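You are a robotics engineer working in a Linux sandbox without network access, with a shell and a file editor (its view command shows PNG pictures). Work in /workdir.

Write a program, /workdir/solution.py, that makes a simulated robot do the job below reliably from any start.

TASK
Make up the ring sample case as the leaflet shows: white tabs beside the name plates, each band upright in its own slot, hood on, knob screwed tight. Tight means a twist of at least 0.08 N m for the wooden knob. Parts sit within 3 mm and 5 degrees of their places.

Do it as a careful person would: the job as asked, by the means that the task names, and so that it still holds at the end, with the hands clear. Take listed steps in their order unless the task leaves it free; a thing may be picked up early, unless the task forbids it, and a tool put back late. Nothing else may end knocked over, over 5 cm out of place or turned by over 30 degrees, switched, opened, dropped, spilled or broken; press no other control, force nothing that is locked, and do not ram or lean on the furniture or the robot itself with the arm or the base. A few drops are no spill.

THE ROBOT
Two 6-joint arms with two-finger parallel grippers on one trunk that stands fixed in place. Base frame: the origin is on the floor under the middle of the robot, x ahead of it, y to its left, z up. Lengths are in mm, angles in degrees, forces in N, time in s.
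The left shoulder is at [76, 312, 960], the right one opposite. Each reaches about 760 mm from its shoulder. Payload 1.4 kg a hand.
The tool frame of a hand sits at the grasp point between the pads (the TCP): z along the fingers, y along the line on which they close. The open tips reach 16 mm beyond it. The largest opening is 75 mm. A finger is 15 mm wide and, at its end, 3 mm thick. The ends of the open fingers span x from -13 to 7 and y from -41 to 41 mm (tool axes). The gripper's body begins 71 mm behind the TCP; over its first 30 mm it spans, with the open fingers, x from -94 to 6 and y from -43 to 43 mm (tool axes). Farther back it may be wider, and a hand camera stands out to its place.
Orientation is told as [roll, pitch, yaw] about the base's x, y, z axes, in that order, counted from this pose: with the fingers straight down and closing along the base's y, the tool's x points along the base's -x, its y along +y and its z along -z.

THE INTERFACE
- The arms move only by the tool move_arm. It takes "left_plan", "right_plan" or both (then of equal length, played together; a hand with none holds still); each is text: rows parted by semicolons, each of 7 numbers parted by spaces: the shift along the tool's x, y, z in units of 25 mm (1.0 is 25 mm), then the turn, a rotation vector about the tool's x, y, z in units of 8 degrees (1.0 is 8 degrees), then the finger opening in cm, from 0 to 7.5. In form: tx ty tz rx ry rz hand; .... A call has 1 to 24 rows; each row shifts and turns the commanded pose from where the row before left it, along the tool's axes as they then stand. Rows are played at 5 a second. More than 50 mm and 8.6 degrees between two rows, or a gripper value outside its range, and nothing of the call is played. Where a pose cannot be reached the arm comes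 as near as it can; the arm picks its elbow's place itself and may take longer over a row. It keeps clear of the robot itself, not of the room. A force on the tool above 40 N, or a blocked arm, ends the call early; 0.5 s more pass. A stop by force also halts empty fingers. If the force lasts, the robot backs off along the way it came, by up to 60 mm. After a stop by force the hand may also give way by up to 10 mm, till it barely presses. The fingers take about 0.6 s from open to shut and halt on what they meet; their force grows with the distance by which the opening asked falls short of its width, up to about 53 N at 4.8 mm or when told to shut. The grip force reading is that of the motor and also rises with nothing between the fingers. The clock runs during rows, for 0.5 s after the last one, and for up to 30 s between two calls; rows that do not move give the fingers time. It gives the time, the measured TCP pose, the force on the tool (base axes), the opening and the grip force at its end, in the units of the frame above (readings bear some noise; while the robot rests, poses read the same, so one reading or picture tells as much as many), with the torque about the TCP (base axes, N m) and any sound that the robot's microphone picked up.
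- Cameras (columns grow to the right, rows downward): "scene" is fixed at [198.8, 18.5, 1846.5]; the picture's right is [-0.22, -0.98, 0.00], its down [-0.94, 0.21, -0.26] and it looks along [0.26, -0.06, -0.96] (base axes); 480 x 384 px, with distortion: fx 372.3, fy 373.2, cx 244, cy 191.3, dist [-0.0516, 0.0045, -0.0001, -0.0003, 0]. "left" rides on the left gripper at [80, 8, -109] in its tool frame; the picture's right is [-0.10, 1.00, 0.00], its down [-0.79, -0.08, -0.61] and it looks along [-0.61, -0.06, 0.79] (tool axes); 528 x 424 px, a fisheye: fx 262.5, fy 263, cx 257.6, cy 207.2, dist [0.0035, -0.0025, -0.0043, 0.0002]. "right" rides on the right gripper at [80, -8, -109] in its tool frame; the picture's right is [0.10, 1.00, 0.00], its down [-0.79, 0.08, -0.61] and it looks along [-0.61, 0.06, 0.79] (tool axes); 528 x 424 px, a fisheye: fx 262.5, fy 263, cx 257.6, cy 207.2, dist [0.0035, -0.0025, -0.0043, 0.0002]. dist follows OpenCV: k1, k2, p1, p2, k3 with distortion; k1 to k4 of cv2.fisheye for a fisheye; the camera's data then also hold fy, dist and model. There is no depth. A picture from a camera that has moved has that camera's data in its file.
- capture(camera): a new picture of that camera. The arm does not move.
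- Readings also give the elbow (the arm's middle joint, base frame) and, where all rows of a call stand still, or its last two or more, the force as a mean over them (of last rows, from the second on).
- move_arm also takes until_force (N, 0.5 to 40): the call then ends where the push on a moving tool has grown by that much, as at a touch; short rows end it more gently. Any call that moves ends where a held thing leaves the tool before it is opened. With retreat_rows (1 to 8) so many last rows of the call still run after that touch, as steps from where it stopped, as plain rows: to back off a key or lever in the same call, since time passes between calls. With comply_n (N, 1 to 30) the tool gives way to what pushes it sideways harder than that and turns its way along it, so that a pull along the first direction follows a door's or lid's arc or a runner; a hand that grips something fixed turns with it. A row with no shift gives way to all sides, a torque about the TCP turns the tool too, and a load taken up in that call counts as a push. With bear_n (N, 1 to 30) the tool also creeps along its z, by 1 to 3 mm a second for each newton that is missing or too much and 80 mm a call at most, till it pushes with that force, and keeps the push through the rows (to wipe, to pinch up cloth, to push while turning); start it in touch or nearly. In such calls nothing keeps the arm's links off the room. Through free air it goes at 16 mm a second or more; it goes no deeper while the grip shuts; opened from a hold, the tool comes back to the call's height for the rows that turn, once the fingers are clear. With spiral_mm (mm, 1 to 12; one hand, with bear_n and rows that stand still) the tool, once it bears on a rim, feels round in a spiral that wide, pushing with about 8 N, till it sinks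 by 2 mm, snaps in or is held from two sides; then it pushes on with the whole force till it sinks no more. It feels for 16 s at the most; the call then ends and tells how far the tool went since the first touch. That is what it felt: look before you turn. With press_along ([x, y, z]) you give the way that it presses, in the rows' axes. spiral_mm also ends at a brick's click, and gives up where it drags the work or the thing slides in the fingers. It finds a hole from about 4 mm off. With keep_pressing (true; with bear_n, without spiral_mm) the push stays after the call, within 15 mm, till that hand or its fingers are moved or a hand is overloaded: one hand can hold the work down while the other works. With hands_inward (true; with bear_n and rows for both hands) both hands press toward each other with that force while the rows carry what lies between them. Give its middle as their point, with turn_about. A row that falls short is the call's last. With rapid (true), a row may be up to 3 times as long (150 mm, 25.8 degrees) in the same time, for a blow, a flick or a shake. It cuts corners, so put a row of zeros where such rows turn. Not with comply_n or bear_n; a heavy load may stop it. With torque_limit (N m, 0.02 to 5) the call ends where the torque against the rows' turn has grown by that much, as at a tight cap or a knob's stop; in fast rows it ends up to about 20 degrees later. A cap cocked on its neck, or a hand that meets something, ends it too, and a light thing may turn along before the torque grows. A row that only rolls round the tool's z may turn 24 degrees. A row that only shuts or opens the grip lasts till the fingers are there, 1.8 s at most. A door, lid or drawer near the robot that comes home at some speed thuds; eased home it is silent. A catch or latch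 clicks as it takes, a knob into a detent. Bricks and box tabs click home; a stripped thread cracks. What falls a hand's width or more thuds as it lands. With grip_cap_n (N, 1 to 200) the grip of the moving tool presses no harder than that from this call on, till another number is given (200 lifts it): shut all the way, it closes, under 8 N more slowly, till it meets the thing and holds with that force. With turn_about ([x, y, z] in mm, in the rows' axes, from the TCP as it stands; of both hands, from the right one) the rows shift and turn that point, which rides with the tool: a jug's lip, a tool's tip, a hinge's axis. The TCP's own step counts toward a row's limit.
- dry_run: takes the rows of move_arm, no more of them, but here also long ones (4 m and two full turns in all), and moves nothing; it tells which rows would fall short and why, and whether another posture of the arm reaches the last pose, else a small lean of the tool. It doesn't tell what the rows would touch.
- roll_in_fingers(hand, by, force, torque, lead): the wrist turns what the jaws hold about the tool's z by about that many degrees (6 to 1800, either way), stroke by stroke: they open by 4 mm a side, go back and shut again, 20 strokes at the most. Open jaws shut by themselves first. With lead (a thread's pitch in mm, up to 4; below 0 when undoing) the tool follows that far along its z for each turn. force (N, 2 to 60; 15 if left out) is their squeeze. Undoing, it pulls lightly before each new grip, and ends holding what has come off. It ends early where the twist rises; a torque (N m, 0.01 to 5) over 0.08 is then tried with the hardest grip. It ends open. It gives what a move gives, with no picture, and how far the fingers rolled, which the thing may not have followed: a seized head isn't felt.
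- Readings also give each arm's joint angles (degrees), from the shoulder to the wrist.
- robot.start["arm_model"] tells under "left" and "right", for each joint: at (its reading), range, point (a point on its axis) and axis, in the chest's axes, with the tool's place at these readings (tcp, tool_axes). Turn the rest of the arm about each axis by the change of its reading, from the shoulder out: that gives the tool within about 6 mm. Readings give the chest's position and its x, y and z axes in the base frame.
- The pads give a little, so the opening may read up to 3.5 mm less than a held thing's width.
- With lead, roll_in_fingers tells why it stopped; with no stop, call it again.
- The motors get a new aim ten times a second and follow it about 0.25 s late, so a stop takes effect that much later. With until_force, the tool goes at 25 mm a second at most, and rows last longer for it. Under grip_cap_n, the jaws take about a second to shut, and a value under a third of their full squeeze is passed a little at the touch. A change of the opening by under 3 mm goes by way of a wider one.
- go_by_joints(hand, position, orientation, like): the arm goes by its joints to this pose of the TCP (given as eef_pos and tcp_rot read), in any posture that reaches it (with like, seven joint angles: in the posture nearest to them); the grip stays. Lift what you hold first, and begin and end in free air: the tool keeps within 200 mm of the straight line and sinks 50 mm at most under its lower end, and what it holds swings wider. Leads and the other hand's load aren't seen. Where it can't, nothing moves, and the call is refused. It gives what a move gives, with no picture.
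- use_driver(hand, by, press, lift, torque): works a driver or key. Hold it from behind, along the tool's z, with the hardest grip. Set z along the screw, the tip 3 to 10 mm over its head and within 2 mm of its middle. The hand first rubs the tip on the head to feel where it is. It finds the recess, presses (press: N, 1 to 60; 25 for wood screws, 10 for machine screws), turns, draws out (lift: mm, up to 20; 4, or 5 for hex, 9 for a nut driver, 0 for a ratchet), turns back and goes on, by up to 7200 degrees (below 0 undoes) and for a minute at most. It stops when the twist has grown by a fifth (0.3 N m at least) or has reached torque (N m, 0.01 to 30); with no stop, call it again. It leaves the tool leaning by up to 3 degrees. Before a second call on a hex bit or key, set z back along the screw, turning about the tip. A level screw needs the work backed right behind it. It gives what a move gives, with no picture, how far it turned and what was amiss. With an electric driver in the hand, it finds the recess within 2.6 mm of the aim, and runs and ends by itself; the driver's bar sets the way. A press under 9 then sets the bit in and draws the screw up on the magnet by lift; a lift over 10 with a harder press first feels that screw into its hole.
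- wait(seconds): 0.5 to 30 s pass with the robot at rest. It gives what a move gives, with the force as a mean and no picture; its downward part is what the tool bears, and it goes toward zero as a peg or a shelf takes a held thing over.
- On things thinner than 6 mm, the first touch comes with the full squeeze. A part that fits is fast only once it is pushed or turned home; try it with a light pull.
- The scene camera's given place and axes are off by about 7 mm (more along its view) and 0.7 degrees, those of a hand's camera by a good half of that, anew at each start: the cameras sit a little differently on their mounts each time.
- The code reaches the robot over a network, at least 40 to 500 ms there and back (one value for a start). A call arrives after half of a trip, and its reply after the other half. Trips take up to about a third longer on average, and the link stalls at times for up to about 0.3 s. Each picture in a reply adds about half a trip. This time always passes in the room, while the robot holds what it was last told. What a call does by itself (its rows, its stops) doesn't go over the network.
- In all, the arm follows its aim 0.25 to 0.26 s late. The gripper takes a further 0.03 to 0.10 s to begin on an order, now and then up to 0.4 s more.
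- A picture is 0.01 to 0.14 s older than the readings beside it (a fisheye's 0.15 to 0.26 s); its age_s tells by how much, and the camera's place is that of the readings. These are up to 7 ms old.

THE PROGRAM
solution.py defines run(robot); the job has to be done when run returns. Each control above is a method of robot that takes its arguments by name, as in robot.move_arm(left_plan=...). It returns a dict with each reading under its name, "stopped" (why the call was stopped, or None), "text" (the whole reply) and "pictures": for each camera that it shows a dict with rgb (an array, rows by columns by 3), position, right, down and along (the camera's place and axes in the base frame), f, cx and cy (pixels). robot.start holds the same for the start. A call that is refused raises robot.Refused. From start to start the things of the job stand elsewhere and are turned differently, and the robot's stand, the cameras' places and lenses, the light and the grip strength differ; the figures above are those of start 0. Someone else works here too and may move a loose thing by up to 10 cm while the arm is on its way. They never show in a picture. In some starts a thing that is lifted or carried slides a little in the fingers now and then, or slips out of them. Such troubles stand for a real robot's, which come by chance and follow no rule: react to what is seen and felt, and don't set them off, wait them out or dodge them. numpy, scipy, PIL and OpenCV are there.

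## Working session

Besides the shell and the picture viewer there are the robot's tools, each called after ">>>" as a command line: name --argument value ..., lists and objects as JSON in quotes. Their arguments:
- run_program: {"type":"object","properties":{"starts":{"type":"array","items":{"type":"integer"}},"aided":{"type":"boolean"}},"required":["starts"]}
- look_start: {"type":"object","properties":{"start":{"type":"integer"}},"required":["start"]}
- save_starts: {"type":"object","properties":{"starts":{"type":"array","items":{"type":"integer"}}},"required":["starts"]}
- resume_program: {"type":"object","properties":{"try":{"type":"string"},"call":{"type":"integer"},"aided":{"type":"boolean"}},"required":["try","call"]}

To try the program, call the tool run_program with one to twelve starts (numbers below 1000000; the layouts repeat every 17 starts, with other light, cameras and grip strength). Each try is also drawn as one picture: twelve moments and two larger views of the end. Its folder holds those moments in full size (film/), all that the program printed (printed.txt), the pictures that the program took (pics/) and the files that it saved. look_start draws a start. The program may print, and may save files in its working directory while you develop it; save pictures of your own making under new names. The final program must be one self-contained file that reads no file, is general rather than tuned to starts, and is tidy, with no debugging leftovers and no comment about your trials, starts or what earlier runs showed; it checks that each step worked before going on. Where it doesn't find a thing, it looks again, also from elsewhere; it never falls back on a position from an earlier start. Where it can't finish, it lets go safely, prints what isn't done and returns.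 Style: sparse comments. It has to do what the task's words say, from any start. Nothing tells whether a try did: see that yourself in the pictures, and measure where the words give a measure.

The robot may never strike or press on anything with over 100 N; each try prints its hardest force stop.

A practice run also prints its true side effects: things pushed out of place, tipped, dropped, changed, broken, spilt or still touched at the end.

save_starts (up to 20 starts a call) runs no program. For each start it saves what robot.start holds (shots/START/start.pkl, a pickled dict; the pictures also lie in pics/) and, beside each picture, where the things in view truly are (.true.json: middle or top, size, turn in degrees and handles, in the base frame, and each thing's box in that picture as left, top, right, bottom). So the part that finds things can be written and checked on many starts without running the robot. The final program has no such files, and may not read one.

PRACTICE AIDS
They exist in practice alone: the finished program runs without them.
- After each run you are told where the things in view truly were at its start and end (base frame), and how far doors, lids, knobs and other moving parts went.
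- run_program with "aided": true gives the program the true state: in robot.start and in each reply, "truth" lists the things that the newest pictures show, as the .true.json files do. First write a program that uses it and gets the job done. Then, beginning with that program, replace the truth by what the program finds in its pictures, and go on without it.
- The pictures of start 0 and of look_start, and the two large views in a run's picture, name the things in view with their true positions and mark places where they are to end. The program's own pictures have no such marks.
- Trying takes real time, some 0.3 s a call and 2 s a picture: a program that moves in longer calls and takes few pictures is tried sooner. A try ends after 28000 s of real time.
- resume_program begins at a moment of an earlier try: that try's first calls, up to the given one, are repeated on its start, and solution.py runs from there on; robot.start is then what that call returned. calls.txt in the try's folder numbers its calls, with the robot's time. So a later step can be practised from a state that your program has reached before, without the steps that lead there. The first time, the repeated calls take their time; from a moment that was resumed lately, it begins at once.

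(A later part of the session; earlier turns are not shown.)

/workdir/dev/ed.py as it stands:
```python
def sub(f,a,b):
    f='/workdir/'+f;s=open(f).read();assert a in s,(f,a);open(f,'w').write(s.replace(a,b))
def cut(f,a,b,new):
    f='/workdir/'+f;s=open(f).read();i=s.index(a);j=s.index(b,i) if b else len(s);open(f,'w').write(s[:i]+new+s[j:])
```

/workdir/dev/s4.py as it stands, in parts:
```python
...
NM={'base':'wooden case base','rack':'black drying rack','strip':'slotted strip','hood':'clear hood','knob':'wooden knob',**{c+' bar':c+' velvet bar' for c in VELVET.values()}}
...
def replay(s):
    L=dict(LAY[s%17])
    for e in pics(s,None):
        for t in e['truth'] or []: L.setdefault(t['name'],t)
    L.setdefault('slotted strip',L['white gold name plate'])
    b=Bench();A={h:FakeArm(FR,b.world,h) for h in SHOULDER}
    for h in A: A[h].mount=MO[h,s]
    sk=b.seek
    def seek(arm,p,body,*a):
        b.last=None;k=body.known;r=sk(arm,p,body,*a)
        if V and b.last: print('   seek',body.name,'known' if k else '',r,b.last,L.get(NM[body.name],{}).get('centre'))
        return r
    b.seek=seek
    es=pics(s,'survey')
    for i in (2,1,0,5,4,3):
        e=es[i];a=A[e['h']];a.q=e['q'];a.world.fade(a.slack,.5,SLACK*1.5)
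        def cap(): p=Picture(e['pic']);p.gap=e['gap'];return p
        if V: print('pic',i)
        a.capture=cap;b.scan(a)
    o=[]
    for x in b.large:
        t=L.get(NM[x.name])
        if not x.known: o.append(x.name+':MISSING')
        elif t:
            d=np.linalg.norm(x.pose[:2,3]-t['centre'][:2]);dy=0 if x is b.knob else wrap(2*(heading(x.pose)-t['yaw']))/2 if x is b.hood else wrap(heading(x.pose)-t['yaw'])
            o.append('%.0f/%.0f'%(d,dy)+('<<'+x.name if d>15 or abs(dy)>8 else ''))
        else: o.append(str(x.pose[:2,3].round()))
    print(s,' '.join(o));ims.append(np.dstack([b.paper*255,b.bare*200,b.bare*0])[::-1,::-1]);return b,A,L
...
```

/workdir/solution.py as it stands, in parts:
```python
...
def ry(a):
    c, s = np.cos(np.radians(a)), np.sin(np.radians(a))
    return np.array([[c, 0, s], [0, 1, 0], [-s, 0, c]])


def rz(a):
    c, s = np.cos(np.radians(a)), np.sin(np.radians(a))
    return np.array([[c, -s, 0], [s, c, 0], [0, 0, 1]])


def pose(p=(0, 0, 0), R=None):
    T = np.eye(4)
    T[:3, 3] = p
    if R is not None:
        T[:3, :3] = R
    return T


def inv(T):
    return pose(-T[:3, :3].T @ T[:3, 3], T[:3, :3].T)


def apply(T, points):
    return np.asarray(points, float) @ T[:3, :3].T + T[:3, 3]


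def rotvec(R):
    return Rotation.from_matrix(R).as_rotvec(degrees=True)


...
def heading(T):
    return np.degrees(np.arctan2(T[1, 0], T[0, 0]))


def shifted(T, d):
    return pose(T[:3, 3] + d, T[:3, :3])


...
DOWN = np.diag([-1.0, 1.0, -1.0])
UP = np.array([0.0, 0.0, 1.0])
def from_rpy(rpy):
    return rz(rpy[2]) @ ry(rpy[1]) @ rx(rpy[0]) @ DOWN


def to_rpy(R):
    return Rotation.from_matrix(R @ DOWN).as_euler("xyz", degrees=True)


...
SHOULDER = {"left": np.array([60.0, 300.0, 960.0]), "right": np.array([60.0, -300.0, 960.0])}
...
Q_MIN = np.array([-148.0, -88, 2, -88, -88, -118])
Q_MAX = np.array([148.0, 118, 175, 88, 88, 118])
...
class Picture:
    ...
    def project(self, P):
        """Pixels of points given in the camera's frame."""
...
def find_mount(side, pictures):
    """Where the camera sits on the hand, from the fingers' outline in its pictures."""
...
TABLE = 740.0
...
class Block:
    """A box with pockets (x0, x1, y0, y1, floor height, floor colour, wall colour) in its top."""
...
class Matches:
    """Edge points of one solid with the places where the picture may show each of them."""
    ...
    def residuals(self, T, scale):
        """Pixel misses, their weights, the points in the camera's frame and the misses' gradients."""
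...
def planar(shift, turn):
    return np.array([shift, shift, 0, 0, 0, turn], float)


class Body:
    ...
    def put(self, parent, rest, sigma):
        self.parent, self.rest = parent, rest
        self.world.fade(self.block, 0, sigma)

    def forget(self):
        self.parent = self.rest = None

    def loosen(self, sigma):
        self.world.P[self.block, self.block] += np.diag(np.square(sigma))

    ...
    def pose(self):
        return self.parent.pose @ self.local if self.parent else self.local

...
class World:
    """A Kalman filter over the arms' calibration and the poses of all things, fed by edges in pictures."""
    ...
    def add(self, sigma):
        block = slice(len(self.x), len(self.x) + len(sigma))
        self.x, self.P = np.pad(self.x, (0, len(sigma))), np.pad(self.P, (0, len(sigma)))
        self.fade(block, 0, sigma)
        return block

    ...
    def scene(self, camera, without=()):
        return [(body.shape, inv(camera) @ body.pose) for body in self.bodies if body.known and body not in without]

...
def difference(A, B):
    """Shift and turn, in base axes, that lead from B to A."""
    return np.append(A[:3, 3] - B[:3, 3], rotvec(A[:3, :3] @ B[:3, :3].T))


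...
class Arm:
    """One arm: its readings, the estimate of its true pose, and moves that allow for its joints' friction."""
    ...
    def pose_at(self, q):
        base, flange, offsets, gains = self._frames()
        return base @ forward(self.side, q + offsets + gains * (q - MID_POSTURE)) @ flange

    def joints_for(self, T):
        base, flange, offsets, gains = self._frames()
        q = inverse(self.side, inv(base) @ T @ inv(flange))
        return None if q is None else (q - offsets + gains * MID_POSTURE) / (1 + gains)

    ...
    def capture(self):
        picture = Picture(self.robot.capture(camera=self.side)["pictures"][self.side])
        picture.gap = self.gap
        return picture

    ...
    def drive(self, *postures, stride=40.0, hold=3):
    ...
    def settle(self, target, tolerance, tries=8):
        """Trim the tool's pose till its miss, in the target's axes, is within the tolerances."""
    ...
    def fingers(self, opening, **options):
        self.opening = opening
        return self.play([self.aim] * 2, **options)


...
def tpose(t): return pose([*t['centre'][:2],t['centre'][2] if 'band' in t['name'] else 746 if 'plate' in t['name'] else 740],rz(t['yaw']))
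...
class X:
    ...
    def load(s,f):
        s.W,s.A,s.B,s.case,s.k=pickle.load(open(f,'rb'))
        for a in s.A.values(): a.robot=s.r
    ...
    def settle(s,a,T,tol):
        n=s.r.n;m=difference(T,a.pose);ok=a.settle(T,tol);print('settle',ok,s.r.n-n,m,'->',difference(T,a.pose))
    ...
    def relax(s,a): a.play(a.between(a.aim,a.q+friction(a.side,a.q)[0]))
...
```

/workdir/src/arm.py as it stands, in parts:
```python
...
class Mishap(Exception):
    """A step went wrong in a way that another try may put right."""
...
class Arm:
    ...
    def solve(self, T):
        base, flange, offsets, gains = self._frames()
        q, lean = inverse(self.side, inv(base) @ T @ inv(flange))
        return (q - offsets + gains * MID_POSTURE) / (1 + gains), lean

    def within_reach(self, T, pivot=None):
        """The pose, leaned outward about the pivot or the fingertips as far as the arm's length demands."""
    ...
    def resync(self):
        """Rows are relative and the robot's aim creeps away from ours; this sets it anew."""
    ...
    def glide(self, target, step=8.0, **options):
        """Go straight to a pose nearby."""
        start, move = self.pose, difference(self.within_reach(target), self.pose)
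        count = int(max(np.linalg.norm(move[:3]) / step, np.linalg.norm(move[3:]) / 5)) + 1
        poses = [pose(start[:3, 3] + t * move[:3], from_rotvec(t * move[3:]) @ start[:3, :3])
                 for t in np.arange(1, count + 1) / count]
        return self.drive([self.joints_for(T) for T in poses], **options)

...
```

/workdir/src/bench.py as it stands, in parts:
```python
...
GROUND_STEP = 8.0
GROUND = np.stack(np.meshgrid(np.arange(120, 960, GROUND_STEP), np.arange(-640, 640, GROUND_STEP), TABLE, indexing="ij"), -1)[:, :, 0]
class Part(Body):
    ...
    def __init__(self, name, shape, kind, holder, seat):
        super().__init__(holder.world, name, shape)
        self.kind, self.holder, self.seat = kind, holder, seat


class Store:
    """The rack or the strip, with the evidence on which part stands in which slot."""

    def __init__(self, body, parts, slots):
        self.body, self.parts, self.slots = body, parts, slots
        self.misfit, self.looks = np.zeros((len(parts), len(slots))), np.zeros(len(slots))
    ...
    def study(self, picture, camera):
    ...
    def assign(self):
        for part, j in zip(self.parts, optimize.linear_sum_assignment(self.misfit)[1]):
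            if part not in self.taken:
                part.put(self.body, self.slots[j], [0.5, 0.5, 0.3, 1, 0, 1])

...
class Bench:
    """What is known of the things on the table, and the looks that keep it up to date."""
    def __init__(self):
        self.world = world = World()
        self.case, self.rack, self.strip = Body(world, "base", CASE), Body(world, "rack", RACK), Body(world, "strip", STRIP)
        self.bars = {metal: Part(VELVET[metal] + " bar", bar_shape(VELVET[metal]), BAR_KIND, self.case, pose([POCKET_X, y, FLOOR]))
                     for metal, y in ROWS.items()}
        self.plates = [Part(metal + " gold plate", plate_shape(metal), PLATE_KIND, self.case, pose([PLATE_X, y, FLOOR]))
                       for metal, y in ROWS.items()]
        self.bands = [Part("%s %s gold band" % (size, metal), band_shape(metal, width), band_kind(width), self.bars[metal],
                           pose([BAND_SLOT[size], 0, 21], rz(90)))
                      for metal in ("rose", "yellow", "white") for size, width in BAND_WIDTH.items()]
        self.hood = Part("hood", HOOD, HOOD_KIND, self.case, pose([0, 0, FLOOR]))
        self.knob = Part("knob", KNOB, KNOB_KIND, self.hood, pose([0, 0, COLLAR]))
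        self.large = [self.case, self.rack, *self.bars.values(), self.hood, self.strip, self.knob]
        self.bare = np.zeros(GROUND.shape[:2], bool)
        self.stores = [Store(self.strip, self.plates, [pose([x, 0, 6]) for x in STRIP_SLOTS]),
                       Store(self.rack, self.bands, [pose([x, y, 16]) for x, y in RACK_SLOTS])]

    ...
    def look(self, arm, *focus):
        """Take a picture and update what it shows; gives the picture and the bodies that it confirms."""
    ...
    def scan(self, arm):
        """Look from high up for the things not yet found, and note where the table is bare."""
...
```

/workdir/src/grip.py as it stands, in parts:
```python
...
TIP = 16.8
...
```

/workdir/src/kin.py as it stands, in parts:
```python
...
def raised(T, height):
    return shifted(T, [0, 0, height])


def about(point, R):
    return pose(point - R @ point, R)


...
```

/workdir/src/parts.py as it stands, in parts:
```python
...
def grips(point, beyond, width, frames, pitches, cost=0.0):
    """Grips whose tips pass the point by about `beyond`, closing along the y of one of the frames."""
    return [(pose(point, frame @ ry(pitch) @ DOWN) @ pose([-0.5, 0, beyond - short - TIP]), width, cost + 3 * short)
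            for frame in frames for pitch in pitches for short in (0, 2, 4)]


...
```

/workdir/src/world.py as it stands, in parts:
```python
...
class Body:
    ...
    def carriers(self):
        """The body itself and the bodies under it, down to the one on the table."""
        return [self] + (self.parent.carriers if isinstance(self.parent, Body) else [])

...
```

```bash
cd /workdir; cat > src/plan.py <<'E'


# ---------------------------------------------------------------- planning
# Points on the hand, in tool axes, with the room that each needs; a finger's y counts from its pad.

FINGER_POINTS = np.array([[-3, 0, 16.8, 0], [-3, 2.5, 16.8, 0], [7.9, 0, 12.5, 0], [7.9, 2.5, 12.5, 0], [-10, 2, 9, 0],
                          [-17, 3, 1, 0], [8, 4, 0, 0], [-25, 3, -8, 1], [-33, 3, -16, 1], [-41, 3, -25, 2],
                          [-49, 3, -33, 3], [8, 7, -15, 1], [8, 14, -33, 2], [8, 23, -52, 4], [-70, 10, -50, 5],
                          [-92, 15, -68, 6]], float)
HAND_POINTS = np.vstack([FINGER_POINTS, FINGER_POINTS * [1, -1, 1, 1], [[80, 0, -112, 30], [-44, 0, -166, 55]],
                         [[x, y, z, 8] for x in (-94, 6) for y in (-43, 43) for z in (-71, -101)]])
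HAND_SIDES = np.repeat([0.5, -0.5, 0], [len(FINGER_POINTS), len(FINGER_POINTS), 10])
ROBOT_SHELF = Block((-100, -520, TABLE), (130, 520, 895), "rack")


class Room:
    """The things that a hand has to keep clear of."""

    def __init__(self, bench, without=None):
        self.boxes = [(np.eye(4), ROBOT_SHELF)]
        self.boxes += [(inv(body.pose), solid) for body in bench.world.bodies if body.known and without not in body.carriers
                       for solid in body.shape.solids]
        self.bare = ndimage.binary_opening(ndimage.binary_closing(bench.bare), iterations=2)
        self.back = np.where(self.bare, GROUND[..., 0], 500).max(0)

    def distance(self, points, table=True):
        """How far points are from everything; behind the bare table, the leaflet may rise."""
        x, y, z = np.moveaxis(points, -1, 0)
        nearest = (z - TABLE - 2 * (x - 12 - np.interp(y, GROUND[0, :, 1], self.back))) / 2.2
        if table:
            nearest = np.minimum(nearest, z - TABLE)
        for T, box in self.boxes:
            middle, half = (box.lo + box.hi) / 2, (box.hi - box.lo) / 2
            top = apply(inv(T), box.vertices)[:, 2].max()
            near = (z < top + 60) & (np.abs(points - apply(inv(T), middle)).max(-1) < np.linalg.norm(half) + 60)
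            outside = np.abs(apply(T, points[near]) - middle) - half
            gap = np.linalg.norm(np.maximum(outside, 0), axis=1) + np.minimum(outside.max(1), 0)
            nearest[near] = np.minimum(nearest[near], gap)
        return nearest

    def clearance(self, tools, openings):
        points = HAND_POINTS[:, :3] + (np.asarray(openings)[..., None] * HAND_SIDES)[..., None] * [0, 1, 0]
        points = points @ np.swapaxes(tools[..., :3, :3], -1, -2) + tools[..., None, :3, 3]
        return (self.distance(points) - HAND_POINTS[:, 3]).min(-1)

    def opening(self, tool, width, margins):
        """The widest of the openings that leaves the fingers room."""
        openings = np.minimum(width + np.array(margins), 75)
        return float(openings[np.argmax(np.minimum(self.clearance(raised(tool, 2), openings), 2))])

    def spots(self, shape, stance, near, count):
        """Poses on the bare table with room around them, the nearest to a point first."""
        cells = GROUND[::2, ::2][ndimage.binary_erosion(self.bare, iterations=4)[::2, ::2]]
        cells = cells[self.distance(cells + 10 * UP, table=False) > 28]
        cells = cells[np.argsort(np.linalg.norm(cells - near, axis=1))[:400]]
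        outline = np.stack(np.meshgrid(*np.linspace(shape.lo, shape.hi, 5).T), -1).reshape(-1, 3)
        stance = shifted(stance, -np.append(apply(stance, shape.middle)[:2], apply(stance, shape.vertices)[:, 2].min()))
        poses = np.array([pose(cell, rz(turn)) @ stance for cell in cells for turn in range(0, 360, 20)])
        points = outline @ np.swapaxes(poses[:, :3, :3], 1, 2) + poses[:, None, :3, 3]
        index = np.moveaxis((points - GROUND[0, 0])[..., :2] / GROUND_STEP, -1, 0)
        inside = ndimage.map_coordinates(ndimage.distance_transform_edt(self.bare) * GROUND_STEP, index, order=1)
        return poses[np.minimum(self.distance(points, table=False), inside - 10).min(1) > 14][:count]

    def path(self, arm, target):
        """Postures that lead to the target, lifted as far as the things on the way demand."""
        start, end = arm.links, arm.joints_for(target)
        a, b = arm.pose[:3, 3], arm.pose_at(end)[:3, 3]
        count = int(max(np.linalg.norm(b - a) / 34, np.abs(end - start).max() / 14)) + 2
        shares = np.linspace(0, 1, count)
        line = [pose(a + t * (b - a), arm.pose_at(start + t * (end - start))[:3, :3]) for t in shares]

        def gap(T):
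            T = arm.within_reach(T)
            gaps = [self.clearance(T, arm.gap if arm.held else arm.opening)]
            if arm.held:
                shape = arm.held.shape
                outline = np.stack(np.meshgrid(*np.linspace(shape.lo, shape.hi, 6).T), -1)
                gaps.append(self.distance(apply(T @ arm.held.local, outline)).min())
            return min(gaps)

        wanted = np.minimum(16, 1 + np.minimum(shares, 1 - shares) * count * 14)
        lifts = [next((h for h in range(0, 160, 10) if gap(raised(T, h)) >= need), 160) for T, need in zip(line, wanted)]
        lifts = ndimage.maximum_filter1d(lifts, 3)
        line = [raised(T, h) for T, h in zip(line, lifts)][0 if lifts[0] else 1:] + ([target] if lifts[-1] else [])
        return [arm.joints_for(T) for T in line]


def effort(arm, room, tools, widths, most_lean):
    """How awkward tool poses are for the arm; infinite where they are out of reach or blocked."""
    q, lean = arm.solve(tools)
    tilt = np.degrees(np.arccos(np.clip(-tools[..., 2, 2], -1, 1)))
    cost = (0.15 * tilt + 2 * np.maximum(tilt - 38, 0) + 1.5 * np.maximum(np.abs(q[..., 5]) - 100, 0)
            + np.maximum(lean + 6, 0) + 60 * (np.maximum(lean, 0) / most_lean) ** 2)
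    able = (lean < most_lean) & (tilt < 70) & (np.abs(q[..., 5]) < Q_MAX[5] - 1) & (q > Q_MIN).all(-1) & (q[..., 2] < 160)
    if room:
        gap = room.clearance(tools[able], np.broadcast_to(widths, able.shape)[able] + 8)
        cost[able] += np.where(gap < 0, np.inf, 12 * np.maximum(1.5 - gap, 0))
    return np.where(able, cost, np.inf)


def grip_efforts(arm, room, kind, T, most_lean):
    """For each grip of a part at T, the least effort over the part's twins, and the twin that gives it."""
    cost = effort(arm, room, T @ kind.twins @ kind.grips[:, None], kind.widths[:, None], most_lean)
    return cost.min(1), kind.twins[cost.argmin(1)]


Move = namedtuple("Move", "cost arm grip width stop")


def plan_move(bench, arms, part):
    """The easiest way to take the part to its seat, or else to a stop on the table where it can be gripped anew."""
    room, kind = Room(bench, part), part.kind
    picks = {arm: grip_efforts(arm, room, kind, part.pose, min(kind.lean + 3, 7)) for arm in arms}
    seats = {arm: kind.costs + grip_efforts(arm, room, kind, part.holder.pose @ part.seat, kind.lean)[0] for arm in arms}

    def move(arm, k, cost, stop=None):
        return Move(cost, arm, picks[arm][1][k] @ kind.grips[k], kind.widths[k], stop)

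    moves = []
    for arm in arms:
        total = picks[arm][0] + seats[arm]
        moves.append(move(arm, total.argmin(), total.min()))
    if min(option.cost for option in moves) > 150:
        stops = room.spots(part.shape, np.eye(4), (part.middle + [330, 0, TABLE]) / 2, 900)[::3]
        stays = {arm: np.array([grip_efforts(arm, None, kind, stop, 1)[0] for stop in stops]) for arm in arms}
        onward = np.min([(stays[arm] + seats[arm]).min(1) for arm in arms], 0) if len(stops) else None
        for arm in arms if len(stops) else ():
            total = 140 + picks[arm][0] + kind.costs + stays[arm] + onward[:, None]
            j, k = np.unravel_index(total.argmin(), total.shape)
            moves.append(move(arm, k, total[j, k], stops[j]))
    return min(moves, key=lambda option: option.cost)
E
cat > src/job.py <<'E'


# ----------------------------------------------------------------- the job

SURVEY = [(310, 330, -10, 0), (310, 230, -10, 0), (290, 80, -10, -15)]
FURTHER_SURVEY = [(250, 200, 0, -30), (250, 400, 0, 20), (500, 400, -35, 10), (500, 230, -35, -10), (440, 40, -35, -35)]
TIGHT = 0.13


class Unable(Exception):
    """The job cannot be finished."""


class Job:
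    def __init__(self, robot):
        self.robot, self.bench = robot, Bench()
        self.arms = [Arm(robot, self.bench.world, side) for side in SHOULDER]
        self.busy = None

    # Getting about

    def park(self, arm):
        posture = np.array([np.sign(SHOULDER[arm.side][1]) * 45, 0, 100, 75, 0, 0])
        arm.drive(Room(self.bench, arm.held).path(arm, arm.pose_at(posture)))

    def travel(self, arm, target):
        if self.busy not in (None, arm):
            self.park(self.busy)
        self.busy = arm
        for _ in range(2):
            arm.drive(Room(self.bench, arm.held).path(arm, target))
            arm.resync()
            if np.linalg.norm(difference(arm.within_reach(target), arm.pose)[:3]) < 12:
                return
        raise Mishap("the %s hand did not get where it was sent" % arm.side)

    def overlook(self, arm, x, y, pitch, yaw):
        mirror = np.sign(SHOULDER[arm.side][1])
        self.travel(arm, pose([x, mirror * y, 980], from_rpy([0, pitch, mirror * yaw])))

    def view(self, arm, point, distance, turn=0.0):
        """Bring the hand's camera above a point, so that the fingers do not hide it."""
        x, y, _ = point - SHOULDER[arm.side]
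        T = pose(point, rz(np.degrees(np.arctan2(y, x)) + turn) @ ry(-8) @ DOWN) @ pose([0.25 * distance - 80, 0, 110 - distance])
        arm.opening = arm.opening if arm.held else 75.0
        self.travel(arm, arm.within_reach(T, point))

    def nearest_arm(self, point):
        return min(self.arms, key=lambda arm: np.linalg.norm(point - SHOULDER[arm.side]) - 120 * (arm is self.busy))

    # Finding things

    def survey(self):
        for arm in self.arms[::-1]:
            pictures = []
            for place, opening in zip(SURVEY, (75.0, 50.0, 75.0)):
                arm.opening = opening
                self.overlook(arm, *place)
                pictures.append(arm.capture())
            arm.mount = find_mount(arm.side, pictures)
            for place in SURVEY[::-1] + FURTHER_SURVEY[3:4]:
                self.overlook(arm, *place)
                self.bench.scan(arm)
                arm.opening = 0.0
        for body in self.bench.large:
            self.find(body)

    def find(self, body):
        for place in SURVEY[2:] + FURTHER_SURVEY + SURVEY[:2]:
            for arm in sorted(self.arms, key=lambda arm: arm is not self.busy):
                if body.known:
                    return
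                self.overlook(arm, *place)
                self.bench.scan(arm)
        if not body.known:
            raise Unable("the %s was not found" % body.name)

    def confirm(self, arm, body, *others):
        """Look at a body; if the thing on the table that carries it has gone, find that again."""
        root, before = body.carriers[-1], body.pose
        picture, seen = self.bench.look(arm, body, *others)
        if root not in seen and body not in seen:
            for distance, turn in ((230, 0), (300, 40)):
                self.view(arm, root.middle, distance, turn)
                if root in self.bench.look(arm, root)[1]:
                    break
            else:
                root.forget()
                self.find(root)
            raise Moved()
        if np.linalg.norm(body.pose[:3, 3] - before[:3, 3]) > 25 or np.linalg.norm(difference(body.pose, before)[3:]) > 10:
            raise Moved()
        return picture, seen

    def take_stock(self, store):
        """Tell by their colour and width which parts stand in the slots."""
        for turn in (0, 70, -70, 30, -30, 0, 50):
            arm = self.nearest_arm(store.body.middle)
            self.view(arm, store.body.middle, 190, turn)
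            with suppress(Moved):
                store.study(self.confirm(arm, store.body)[0], arm.camera)
            if store.looks.min() >= 2:
                return store.assign()
        raise Unable("the parts on the %s could not be told apart" % store.body.name)

    # Moving parts

    def pick(self, part, move):
        arm = move.arm

        def tool(height):
            return raised(part.pose @ move.grip, height)

        arm.opening = Room(self.bench, part).opening(tool(0), move.width, (24, 16, 10))
        self.travel(arm, tool(32))
        self.confirm(arm, part)
        arm.glide(tool(18))
        arm.settle(tool(18), [3, 2, 4, 2, 2, 2])
        arm.glide(tool(3))
        self.confirm(arm, part)
        if not arm.settle(tool(0), [1, 0.6, 0.8, 1, 1, 1]) and np.linalg.norm(difference(tool(0), arm.pose)[:3]) > 5:
            raise Mishap("the fingers did not get down to the %s" % part.name)
        opening = arm.opening
        arm.fingers(0, grip_cap_n=part.kind.force)
        felt = arm.gap + (1.3 if part.kind.force > 50 else 0.35)
        if abs(felt - move.width) > 1.25 + 0.03 * move.width:
            arm.fingers(opening)
            arm.glide(tool(32))
            for store in self.bench.stores:
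                if part.parent is store.body and 1.5 < felt < 10:
                    store.felt(part, felt)
            raise Mishap("the fingers felt %.1f mm instead of the %s" % (felt, part.name))
        self.hold(arm, part, move)
        arm.glide(raised(arm.pose, 30))

    def hold(self, arm, part, move):
        """The pads square the part to themselves; along them, it stays as it was."""
        miss = inv(arm.pose) @ part.pose @ move.grip
        tip = np.array([0, 0, TIP])
        rest = pose((apply(miss, tip) - tip) * [1, 0, 1]) @ about(tip, ry(rotvec(miss[:3, :3])[1])) @ inv(move.grip)
        part.put(arm, rest, part.play(rest, 1.0))
        arm.held, arm.held_width = part, arm.gap
        for store in self.bench.stores:
            store.taken.add(part)

    def release(self, arm, parent, rest, sigma):
        part, arm.held = arm.held, None
        arm.relax()
        arm.fingers(Room(self.bench, part).opening(arm.pose, arm.gap, (18, 12, 7)))
        part.put(parent, rest, sigma)
        arm.glide(raised(arm.pose, 32))

    def set_down(self, arm, stop):
        part = arm.held
        self.travel(arm, raised(stop, 20) @ inv(part.local))
        self.watch(arm, 3.0)
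        arm.glide(raised(stop, 4) @ inv(part.local))
        arm.glide(raised(stop, -1) @ inv(part.local), step=2, push=1.0)
        self.release(arm, None, stop, planar(3, 3))
        self.confirm(arm, part)

    def watch(self, arm, slide, *others):
        """Look at the held part, which may have slid by about so many mm."""
        part = arm.held
        part.loosen(part.play(part.local, slide))
        return part in (self.confirm(arm, *others, part) if others else self.bench.look(arm, part))[1]

    def insert(self, arm):
        """Bring the held part over its seat and let it sink in; gives the seat as the part now lies in it."""
        part = arm.held
        kind, holder = part.kind, part.holder
        seats = part.seat @ kind.twins
        cost = effort(arm, Room(self.bench, part), pose(2 * UP) @ holder.pose @ seats @ inv(part.local), arm.gap, 1.5 * kind.lean + 2)
        if part is self.bench.knob:
            cost += 0.3 * np.minimum(np.roll(cost, 5) + np.roll(cost, 10), 150)
        if not np.isfinite(cost.min()):
            raise Mishap("the %s's seat is out of reach with this grip" % part.name)
        seat = seats[cost.argmin()]

        def tool(height):
            mouth = apply(holder.pose @ part.seat, [0, 0, part.shape.lo[2] + kind.rim - 2])
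            return arm.within_reach(raised(holder.pose @ seat, height) @ inv(part.local), mouth)

        def height():
            return part.pose[2, 3] - (holder.pose @ seat)[2, 3]

        self.travel(arm, tool(kind.rim + 14))
        self.watch(arm, 2.5, holder)
        for attempt in range(4):
            arm.glide(tool(kind.rim + 4), step=5)
            arm.settle(tool(kind.rim + 3), [1, 1, 1, 0.6, 0.6, 0.6])
            for _ in range(3):
                self.watch(arm, 0.5, holder)
                moved = np.linalg.norm(difference(tool(kind.rim + 2), arm.pose)[:2])
                arm.settle(tool(kind.rim + 2), [0.4, 0.3, 1, 0.6, 0.6, 0.3])
                if moved < 1.5:
                    break
            arm.glide(tool(kind.rim - 3), step=2, push=1.5)
            if height() < kind.rim - 1:
                arm.glide(tool(-1.5), step=2.5, push=2.0)
            self.watch(arm, 0.5, holder)
            if height() > kind.rim - 3.5:
                arm.relax()
                arm.play([arm.aim] * 2, bear_n=5, spiral_mm=3, press_along=(-arm.pose[2, :3]).tolist())
                self.watch(arm, 1.5, holder)
            if height() < kind.rim - 3.5:
                return seat
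            arm.glide(raised(arm.pose, 8))
            arm.resync()
        raise Mishap("the %s did not go into its seat" % part.name)

    def seated(self, arm, part):
        picture, seen = self.confirm(arm, part.holder, part)
        miss = min((difference(part.local, seat) for seat in part.seat @ part.kind.twins), key=np.linalg.norm)
        return part in seen and np.linalg.norm(miss[:3]) < 3 and np.linalg.norm(miss[3:]) < 5

    def install(self, part):
        for _ in range(6):
            try:
                move = plan_move(self.bench, self.arms, part)
                if not np.isfinite(move.cost):
                    raise Unable("no hand can take the %s to its place" % part.name)
                self.pick(part, move)
                if move.stop is not None:
                    self.set_down(move.arm, move.stop)
                    continue
                for _ in range(3):
                    with suppress(Moved):
                        seat = self.insert(move.arm)
                        break
                self.release(move.arm, part.holder, seat, [1, 1, 1.5, 2, 2, 2])
                self.seated(move.arm, part)
                return
            except Mishap as mishap:
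                print("Trying again:", mishap)
                if any(arm.held for arm in self.arms):
                    raise Unable(str(mishap))
        raise Unable("the %s could not be put in its place" % part.name)


class Moved(Mishap):
    """A thing was not where the move was planned for."""


def run(robot):
    job = Job(robot)
    bench = job.bench
    job.survey()
    for part in [*bench.bars.values(), *bench.plates, *bench.bands, bench.hood]:
        for store in bench.stores:
            if part is store.parts[0]:
                job.take_stock(store)
        try:
            job.install(part)
        except Unable as trouble:
            print("NOT DONE", trouble)
            arm = job.busy
            point = arm.pose[:3, 3] * [1, 1, 0] + [0, 0, TABLE]
            if arm.held:
                arm.held = None
                part.forget()
                arm.fingers(arm.gap + 10)
                arm.glide(raised(arm.pose, 40))
                for distance, turn in ((300, 0), (200, 50), (200, -50)):
                    job.view(arm, point, distance, turn)
                    bench.look(arm)
            if part in bench.bars.values():
                return
    job.park(job.busy)
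E
cd dev; python - <<'E'
from ed import *
sub('src/bench.py','''        self.kind, self.holder, self.seat = kind, holder, seat
''','''        self.kind, self.holder, self.seat = kind, holder, seat

    @staticmethod
    def play(rest, slide):
        """The uncertainty of a part that lies so in the hand: it slides and turns along the pads, hardly across."""
        along = 1 - rest[1, :3] ** 2
        return slide * np.append(0.15 + 0.85 * along, 2.5 - 2.2 * along)
''')
E
cat > spy.py <<'E'

# ---- dev instrumentation
import pickle, contextlib, time, sys, types, traceback
np.set_printoptions(precision=1, suppress=True, linewidth=200)
def _overlay(W,a,p,bodies,sc=2):
    im=np.clip(cv2.resize(p.rgb,None,fx=sc,fy=sc,interpolation=cv2.INTER_CUBIC),0,255);cam=a.camera;S=W.scene(cam)
    for b in bodies:
        if not b.known: continue
        for so in b.shape.solids:
            T=inv(cam)@b.pose;m=Matches(p,so,T,S,3);r,w,P,J=m.residuals(T,1.2)
            for x,ww in zip(p.project(P),w/m.trust): cv2.circle(im,(int((x[0]+.5)*sc),int((x[1]+.5)*sc)),1,(0,255,255) if ww>.3 else (255,0,0),-1)
    return im
class _Spy:
    def __init__(s,r): s.r=r;s.start=r.start;s.n=RESUME[1] if RESUME else 0;s.Refused=r.Refused
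    def __getattr__(s,k):
        def f(**kw):
            o=getattr(s.r,k)(**kw);s.n+=1
            ex=[l[:150] for l in o['text'].split('\n') if not l.startswith(('left_','right_','chest','time','left joints','right joints'))]
            if k!='capture' and ex: print('   #',s.n,k,ex)
            return o
        return f
_S={}
def _short(b): return ''.join(w[0] for w in b.name.split()[:-1] if w!='gold')+b.name.split()[-1]
def _wrap(cls,name,post=None,pre=None):
    f=getattr(cls,name)
    def g(s,*a,**k):
        c=pre(s,*a,**k) if pre else None
        r=f(s,*a,**k)
        if post: post(s,r,c,*a,**k)
        return r
    setattr(cls,name,g)
def _fit(s,r,c,*a): _S['v']=r
def _look(s,r,c,arm,*focus):
    v=_S.get('v',{});n=_S['r'].n
    print(' look',n,arm.side[0],'corr',difference(arm.pose,c)[:3],' '.join('%s:%.2f'%(_short(b),x) for b,x in v.items()),*(['held',s.world.x[arm.held.block],'gap',arm.gap] if arm.held else []))
    for b in focus:
        if hasattr(b,'seat') and b.known and b.holder.known:
            m=min((np.append(D[:3,3],rotvec(D[:3,:3])) for D in inv(b.holder.pose@b.seat)@b.pose@b.kind.twins),key=np.linalg.norm)
            if np.linalg.norm(m[:3])<30: print('     rel',m)
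    cv2.imwrite('o%04d.jpg'%n,_overlay(s.world,arm,r[0],set(v)|set(focus))[:,:,::-1].astype(np.uint8),[1,80])
    pickle.dump(dict(side=arm.side,camera=arm.camera,mount=arm.mount,gap=arm.gap,gain=arm.gain,poses={b.name:b.pose for b in s.world.bodies if b.known},held=arm.held and arm.held.name,focus=[b.name for b in focus]),open('l%04d.pkl'%n,'wb'))
def _ck(job,part):
    for o in [job]+job.arms: o.robot=None
    pickle.dump(job,open('ck%d.pkl'%_S['r'].n,'wb'))
    for o in [job]+job.arms: o.robot=_S['r']
    print('=====',part.name,'call',_S['r'].n,'t %.0f'%job.arms[0].reply['time'],'cpu %.0f'%time.process_time())
_wrap(Bench,'fit',_fit)
_wrap(Bench,'look',_look,lambda s,arm,*f:(_S.pop('v',0),arm.pose)[1])
_wrap(Bench,'seek',lambda s,r,c,arm,p,b,*a,**k:s.last and print('   seek',b.name,r,'%.2f'%s.last[0],*s.last[1:]),lambda s,*a,**k:setattr(s,'last',None))
_wrap(Arm,'settle',lambda s,r,c,T,*a,**k:(_S['r'].n-c[0]>3 or not r) and print('   settle',r,_S['r'].n-c[0],c[1],'->',difference(s.within_reach(T),s.pose)),lambda s,T,*a,**k:(_S['r'].n,difference(s.within_reach(T),s.pose)))
_wrap(Arm,'fingers',lambda s,r,c,o,**k:o==0 and print('   grip',s.gap,s.reply[s.side+'_finger_force'],'q',s.q))
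_wrap(Job,'install',None,_ck)
_wrap(Store,'assign',lambda s,r,c:print('   assign',[(_short(p),*map(int,p.rest[:2,3])) for p in s.parts if p not in s.taken]))
_pm=plan_move
def plan_move(bench,arms,part,*a,**k):
    m=_pm(bench,arms,part,*a,**k);T=part.pose@m.grip
    print('  plan %.0f'%m.cost,m.arm.side,'w',m.width,'at',part.middle,'rpy',to_rpy(T[:3,:3]),'lean %.1f'%m.arm.solve(T)[1],'x %.0f'%m.grip[0,3],'stop',None if m.stop is None else (m.stop[:3,3],round(heading(m.stop))));return m
_run=run
def run(robot):
    m=sys.modules[World.__module__]=types.ModuleType('m');m.__dict__.update(globals())
    _S['r']=r=_Spy(robot)
    with contextlib.redirect_stdout(open('out.txt','w',buffering=1)):
        try:
            if RESUME:
                job=pickle.load(open('/workdir/runs/%s/ck%d.pkl'%RESUME,'rb'))
                for o in [job]+job.arms: o.robot=r
                job.work()
            else: _run(r)
        except Exception: print(traceback.format_exc())
        print('END',r.n,'cpu %.0f'%time.process_time())
E
cat > build.sh <<'E'
# usage: build.sh [final | try call]
cd /workdir
(for f in $(cat dev/order); do cat src/$f.py; done
if [ "$1" != final ]; then echo; if [ -n "$1" ]; then echo "RESUME=('$1',$2)"; else echo "RESUME=None"; fi; cat dev/spy.py; [ -n "$3" ] && cat dev/$3; fi) > solution.py
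python -m pyflakes solution.py 2>/dev/null | head; python -c "import solution"
E
sh build.sh; cat > p1.py <<'E'
from s4 import *
def tn(p): return p.name.replace('gold plate','gold name plate')
for s in map(int,sys.argv[1:]):
    b,A,L=replay(s);b.world.x*=0
    for x in b.large:
        if NM[x.name] in L: t=L[NM[x.name]];x.put(None,pose([*t['centre'][:2],740],rz(t['yaw'])),planar(1,1))
    for p in b.plates+b.bands:
        if tn(p) in L: p.put(None,tpose(L[tn(p)]),planar(1,1))
    o=[];tm=0
    for p in [*b.bars.values(),*b.plates,*b.bands,b.hood,b.knob]:
        if p.known:
            t=time.time();m=plan_move(b,list(A.values()),p);tm=max(tm,time.time()-t)
            o.append('%s%.0f%s%s'%(m.arm.side[0],m.cost,'X' if m.width!=p.kind.widths[0] else '','S' if m.stop is not None else ''))
        else: o.append('?')
        p.put(p.holder,p.seat,planar(1,1))
    print('   ',' '.join(o),'t %.1f'%tm)
E
export OMP_NUM_THREADS=1; time (python p1.py 17 18 19 20 21 22 23 24 > /tmp/a.txt &  python p1.py 25 26 27 28 29 30 31 32 33 >/tmp/b.txt; wait; cat /tmp/a.txt /tmp/b.txt | grep '^  ')
```

```text
Traceback (most recent call last):
  File "<string>", line 1, in <module>
    import solution
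  File "/workdir/solution.py", line 1295, in <module>
    Move = namedtuple("Move", "cost arm grip width stop")
           ^^^^^^^^^^
NameError: name 'namedtuple' is not defined
Traceback (most recent call last):
  File "/workdir/dev/p1.py", line 1, in <module>
    from s4 import *
  File "/workdir/dev/s4.py", line 1, in <module>
    from off import *
  File "/workdir/dev/off.py", line 1, in <module>
    from lib import *
  File "/workdir/dev/lib.py", line 5, in <module>
    if os.path.exists(_p): exec(compile(open(_p).read(),_p,'exec'))
                           ~~~~^^^^^^^^^^^^^^^^^^^^^^^^^^^^^^^^^^^^
  File "/workdir/src/plan.py", line 107, in <module>
    Move = namedtuple("Move", "cost arm grip width stop")
           ^^^^^^^^^^
NameError: name 'namedtuple' is not defined
Traceback (most recent call last):
  File "/workdir/dev/p1.py", line 1, in <module>
    from s4 import *
  File "/workdir/dev/s4.py", line 1, in <module>
    from off import *
  File "/workdir/dev/off.py", line 1, in <module>
    from lib import *
  File "/workdir/dev/lib.py", line 5, in <module>
    if os.path.exists(_p): exec(compile(open(_p).read(),_p,'exec'))
                           ~~~~^^^^^^^^^^^^^^^^^^^^^^^^^^^^^^^^^^^^
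  File "/workdir/src/plan.py", line 107, in <module>
    Move = namedtuple("Move", "cost arm grip width stop")
           ^^^^^^^^^^
NameError: name 'namedtuple' is not defined

real	0m0.600s
user	0m1.029s
sys	0m0.127s
```

```bash
cd /workdir; ls; ls src dev; wc -l src/*.py; cat dev/build.sh; cat dev/spy.py
```

```text
dev
pics
runs
shots
solution.py
src
start0
dev:
a.png
an1.py
an2.py
an3.py
an4.py
b.png
build.sh
casefits.pkl
crops.py
d8.pkl
data.py
e10.py
e11.py
e2.py
e3.py
e4.py
e5.py
e6.py
e7.py
e8.py
e9.py
ed.py
exp_base.py
feas.py
fing.py
fit7.py
fitcase.py
fitgeo.py
fits7.pkl
k1.py
k2.py
layouts.json
layouts.py
lib.py
lib_old.py
m0.png
m1.png
mk.sh
mm.py
mont.py
mounts.pkl
off.py
order
p1.py
s0.png
s1.py
s2.py
s3.py
s4.py
s5.py
spy.py
src_old
src_v2
t1.py
t2.py
t3.py
xb.py

src:
arm.py
bench.py
cam.py
find.py
grip.py
job.py
kin.py
parts.py
plan.py
shapes.py
world.py
  235 src/arm.py
  161 src/bench.py
   91 src/cam.py
   69 src/find.py
   81 src/grip.py
  269 src/job.py
  134 src/kin.py
   70 src/parts.py
  131 src/plan.py
  191 src/shapes.py
  156 src/world.py
 1588 total
# usage: build.sh [final | try call]
cd /workdir
(for f in $(cat dev/order); do cat src/$f.py; done
if [ "$1" != final ]; then echo; if [ -n "$1" ]; then echo "RESUME=('$1',$2)"; else echo "RESUME=None"; fi; cat dev/spy.py; [ -n "$3" ] && cat dev/$3; fi) > solution.py
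python -m pyflakes solution.py 2>/dev/null | head; python -c "import solution"

# ---- dev instrumentation
import pickle, contextlib, time, sys, types, traceback
np.set_printoptions(precision=1, suppress=True, linewidth=200)
def _overlay(W,a,p,bodies,sc=2):
    im=np.clip(cv2.resize(p.rgb,None,fx=sc,fy=sc,interpolation=cv2.INTER_CUBIC),0,255);cam=a.camera;S=W.scene(cam)
    for b in bodies:
        if not b.known: continue
        for so in b.shape.solids:
            T=inv(cam)@b.pose;m=Matches(p,so,T,S,3);r,w,P,J=m.residuals(T,1.2)
            for x,ww in zip(p.project(P),w/m.trust): cv2.circle(im,(int((x[0]+.5)*sc),int((x[1]+.5)*sc)),1,(0,255,255) if ww>.3 else (255,0,0),-1)
    return im
class _Spy:
    def __init__(s,r): s.r=r;s.start=r.start;s.n=RESUME[1] if RESUME else 0;s.Refused=r.Refused
    def __getattr__(s,k):
        def f(**kw):
            o=getattr(s.r,k)(**kw);s.n+=1
            ex=[l[:150] for l in o['text'].split('\n') if not l.startswith(('left_','right_','chest','time','left joints','right joints'))]
            if k!='capture' and ex: print('   #',s.n,k,ex)
            return o
        return f
_S={}
def _short(b): return ''.join(w[0] for w in b.name.split()[:-1] if w!='gold')+b.name.split()[-1]
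def _wrap(cls,name,post=None,pre=None):
    f=getattr(cls,name)
    def g(s,*a,**k):
        c=pre(s,*a,**k) if pre else None
        r=f(s,*a,**k)
        if post: post(s,r,c,*a,**k)
        return r
    setattr(cls,name,g)
def _fit(s,r,c,*a): _S['v']=r
def _look(s,r,c,arm,*focus):
    v=_S.get('v',{});n=_S['r'].n
    print(' look',n,arm.side[0],'corr',difference(arm.pose,c)[:3],' '.join('%s:%.2f'%(_short(b),x) for b,x in v.items()),*(['held',s.world.x[arm.held.block],'gap',arm.gap] if arm.held else []))
    for b in focus:
        if hasattr(b,'seat') and b.known and b.holder.known:
            m=min((np.append(D[:3,3],rotvec(D[:3,:3])) for D in inv(b.holder.pose@b.seat)@b.pose@b.kind.twins),key=np.linalg.norm)
            if np.linalg.norm(m[:3])<30: print('     rel',m)
    cv2.imwrite('o%04d.jpg'%n,_overlay(s.world,arm,r[0],set(v)|set(focus))[:,:,::-1].astype(np.uint8),[1,80])
    pickle.dump(dict(side=arm.side,camera=arm.camera,mount=arm.mount,gap=arm.gap,gain=arm.gain,poses={b.name:b.pose for b in s.world.bodies if b.known},held=arm.held and arm.held.name,focus=[b.name for b in focus]),open('l%04d.pkl'%n,'wb'))
def _ck(job,part):
    for o in [job]+job.arms: o.robot=None
    pickle.dump(job,open('ck%d.pkl'%_S['r'].n,'wb'))
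    for o in [job]+job.arms: o.robot=_S['r']
    print('=====',part.name,'call',_S['r'].n,'t %.0f'%job.arms[0].reply['time'],'cpu %.0f'%time.process_time())
_wrap(Bench,'fit',_fit)
_wrap(Bench,'look',_look,lambda s,arm,*f:(_S.pop('v',0),arm.pose)[1])
_wrap(Bench,'seek',lambda s,r,c,arm,p,b,*a,**k:s.last and print('   seek',b.name,r,'%.2f'%s.last[0],*s.last[1:]),lambda s,*a,**k:setattr(s,'last',None))
_wrap(Arm,'settle',lambda s,r,c,T,*a,**k:(_S['r'].n-c[0]>3 or not r) and print('   settle',r,_S['r'].n-c[0],c[1],'->',difference(s.within_reach(T),s.pose)),lambda s,T,*a,**k:(_S['r'].n,difference(s.within_reach(T),s.pose)))
_wrap(Arm,'fingers',lambda s,r,c,o,**k:o==0 and print('   grip',s.gap,s.reply[s.side+'_finger_force'],'q',s.q))
_wrap(Job,'install',None,_ck)
_wrap(Store,'assign',lambda s,r,c:print('   assign',[(_short(p),*map(int,p.rest[:2,3])) for p in s.parts if p not in s.taken]))
_pm=plan_move
def plan_move(bench,arms,part,*a,**k):
    m=_pm(bench,arms,part,*a,**k);T=part.pose@m.grip
    print('  plan %.0f'%m.cost,m.arm.side,'w',m.width,'at',part.middle,'rpy',to_rpy(T[:3,:3]),'lean %.1f'%m.arm.solve(T)[1],'x %.0f'%m.grip[0,3],'stop',None if m.stop is None else (m.stop[:3,3],round(heading(m.stop))));return m
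_run=run
def run(robot):
    m=sys.modules[World.__module__]=types.ModuleType('m');m.__dict__.update(globals())
    _S['r']=r=_Spy(robot)
    with contextlib.redirect_stdout(open('out.txt','w',buffering=1)):
        try:
            if RESUME:
                job=pickle.load(open('/workdir/runs/%s/ck%d.pkl'%RESUME,'rb'))
                for o in [job]+job.arms: o.robot=r
                job.work()
            else: _run(r)
        except Exception: print(traceback.format_exc())
        print('END',r.n,'cpu %.0f'%time.process_time())
```

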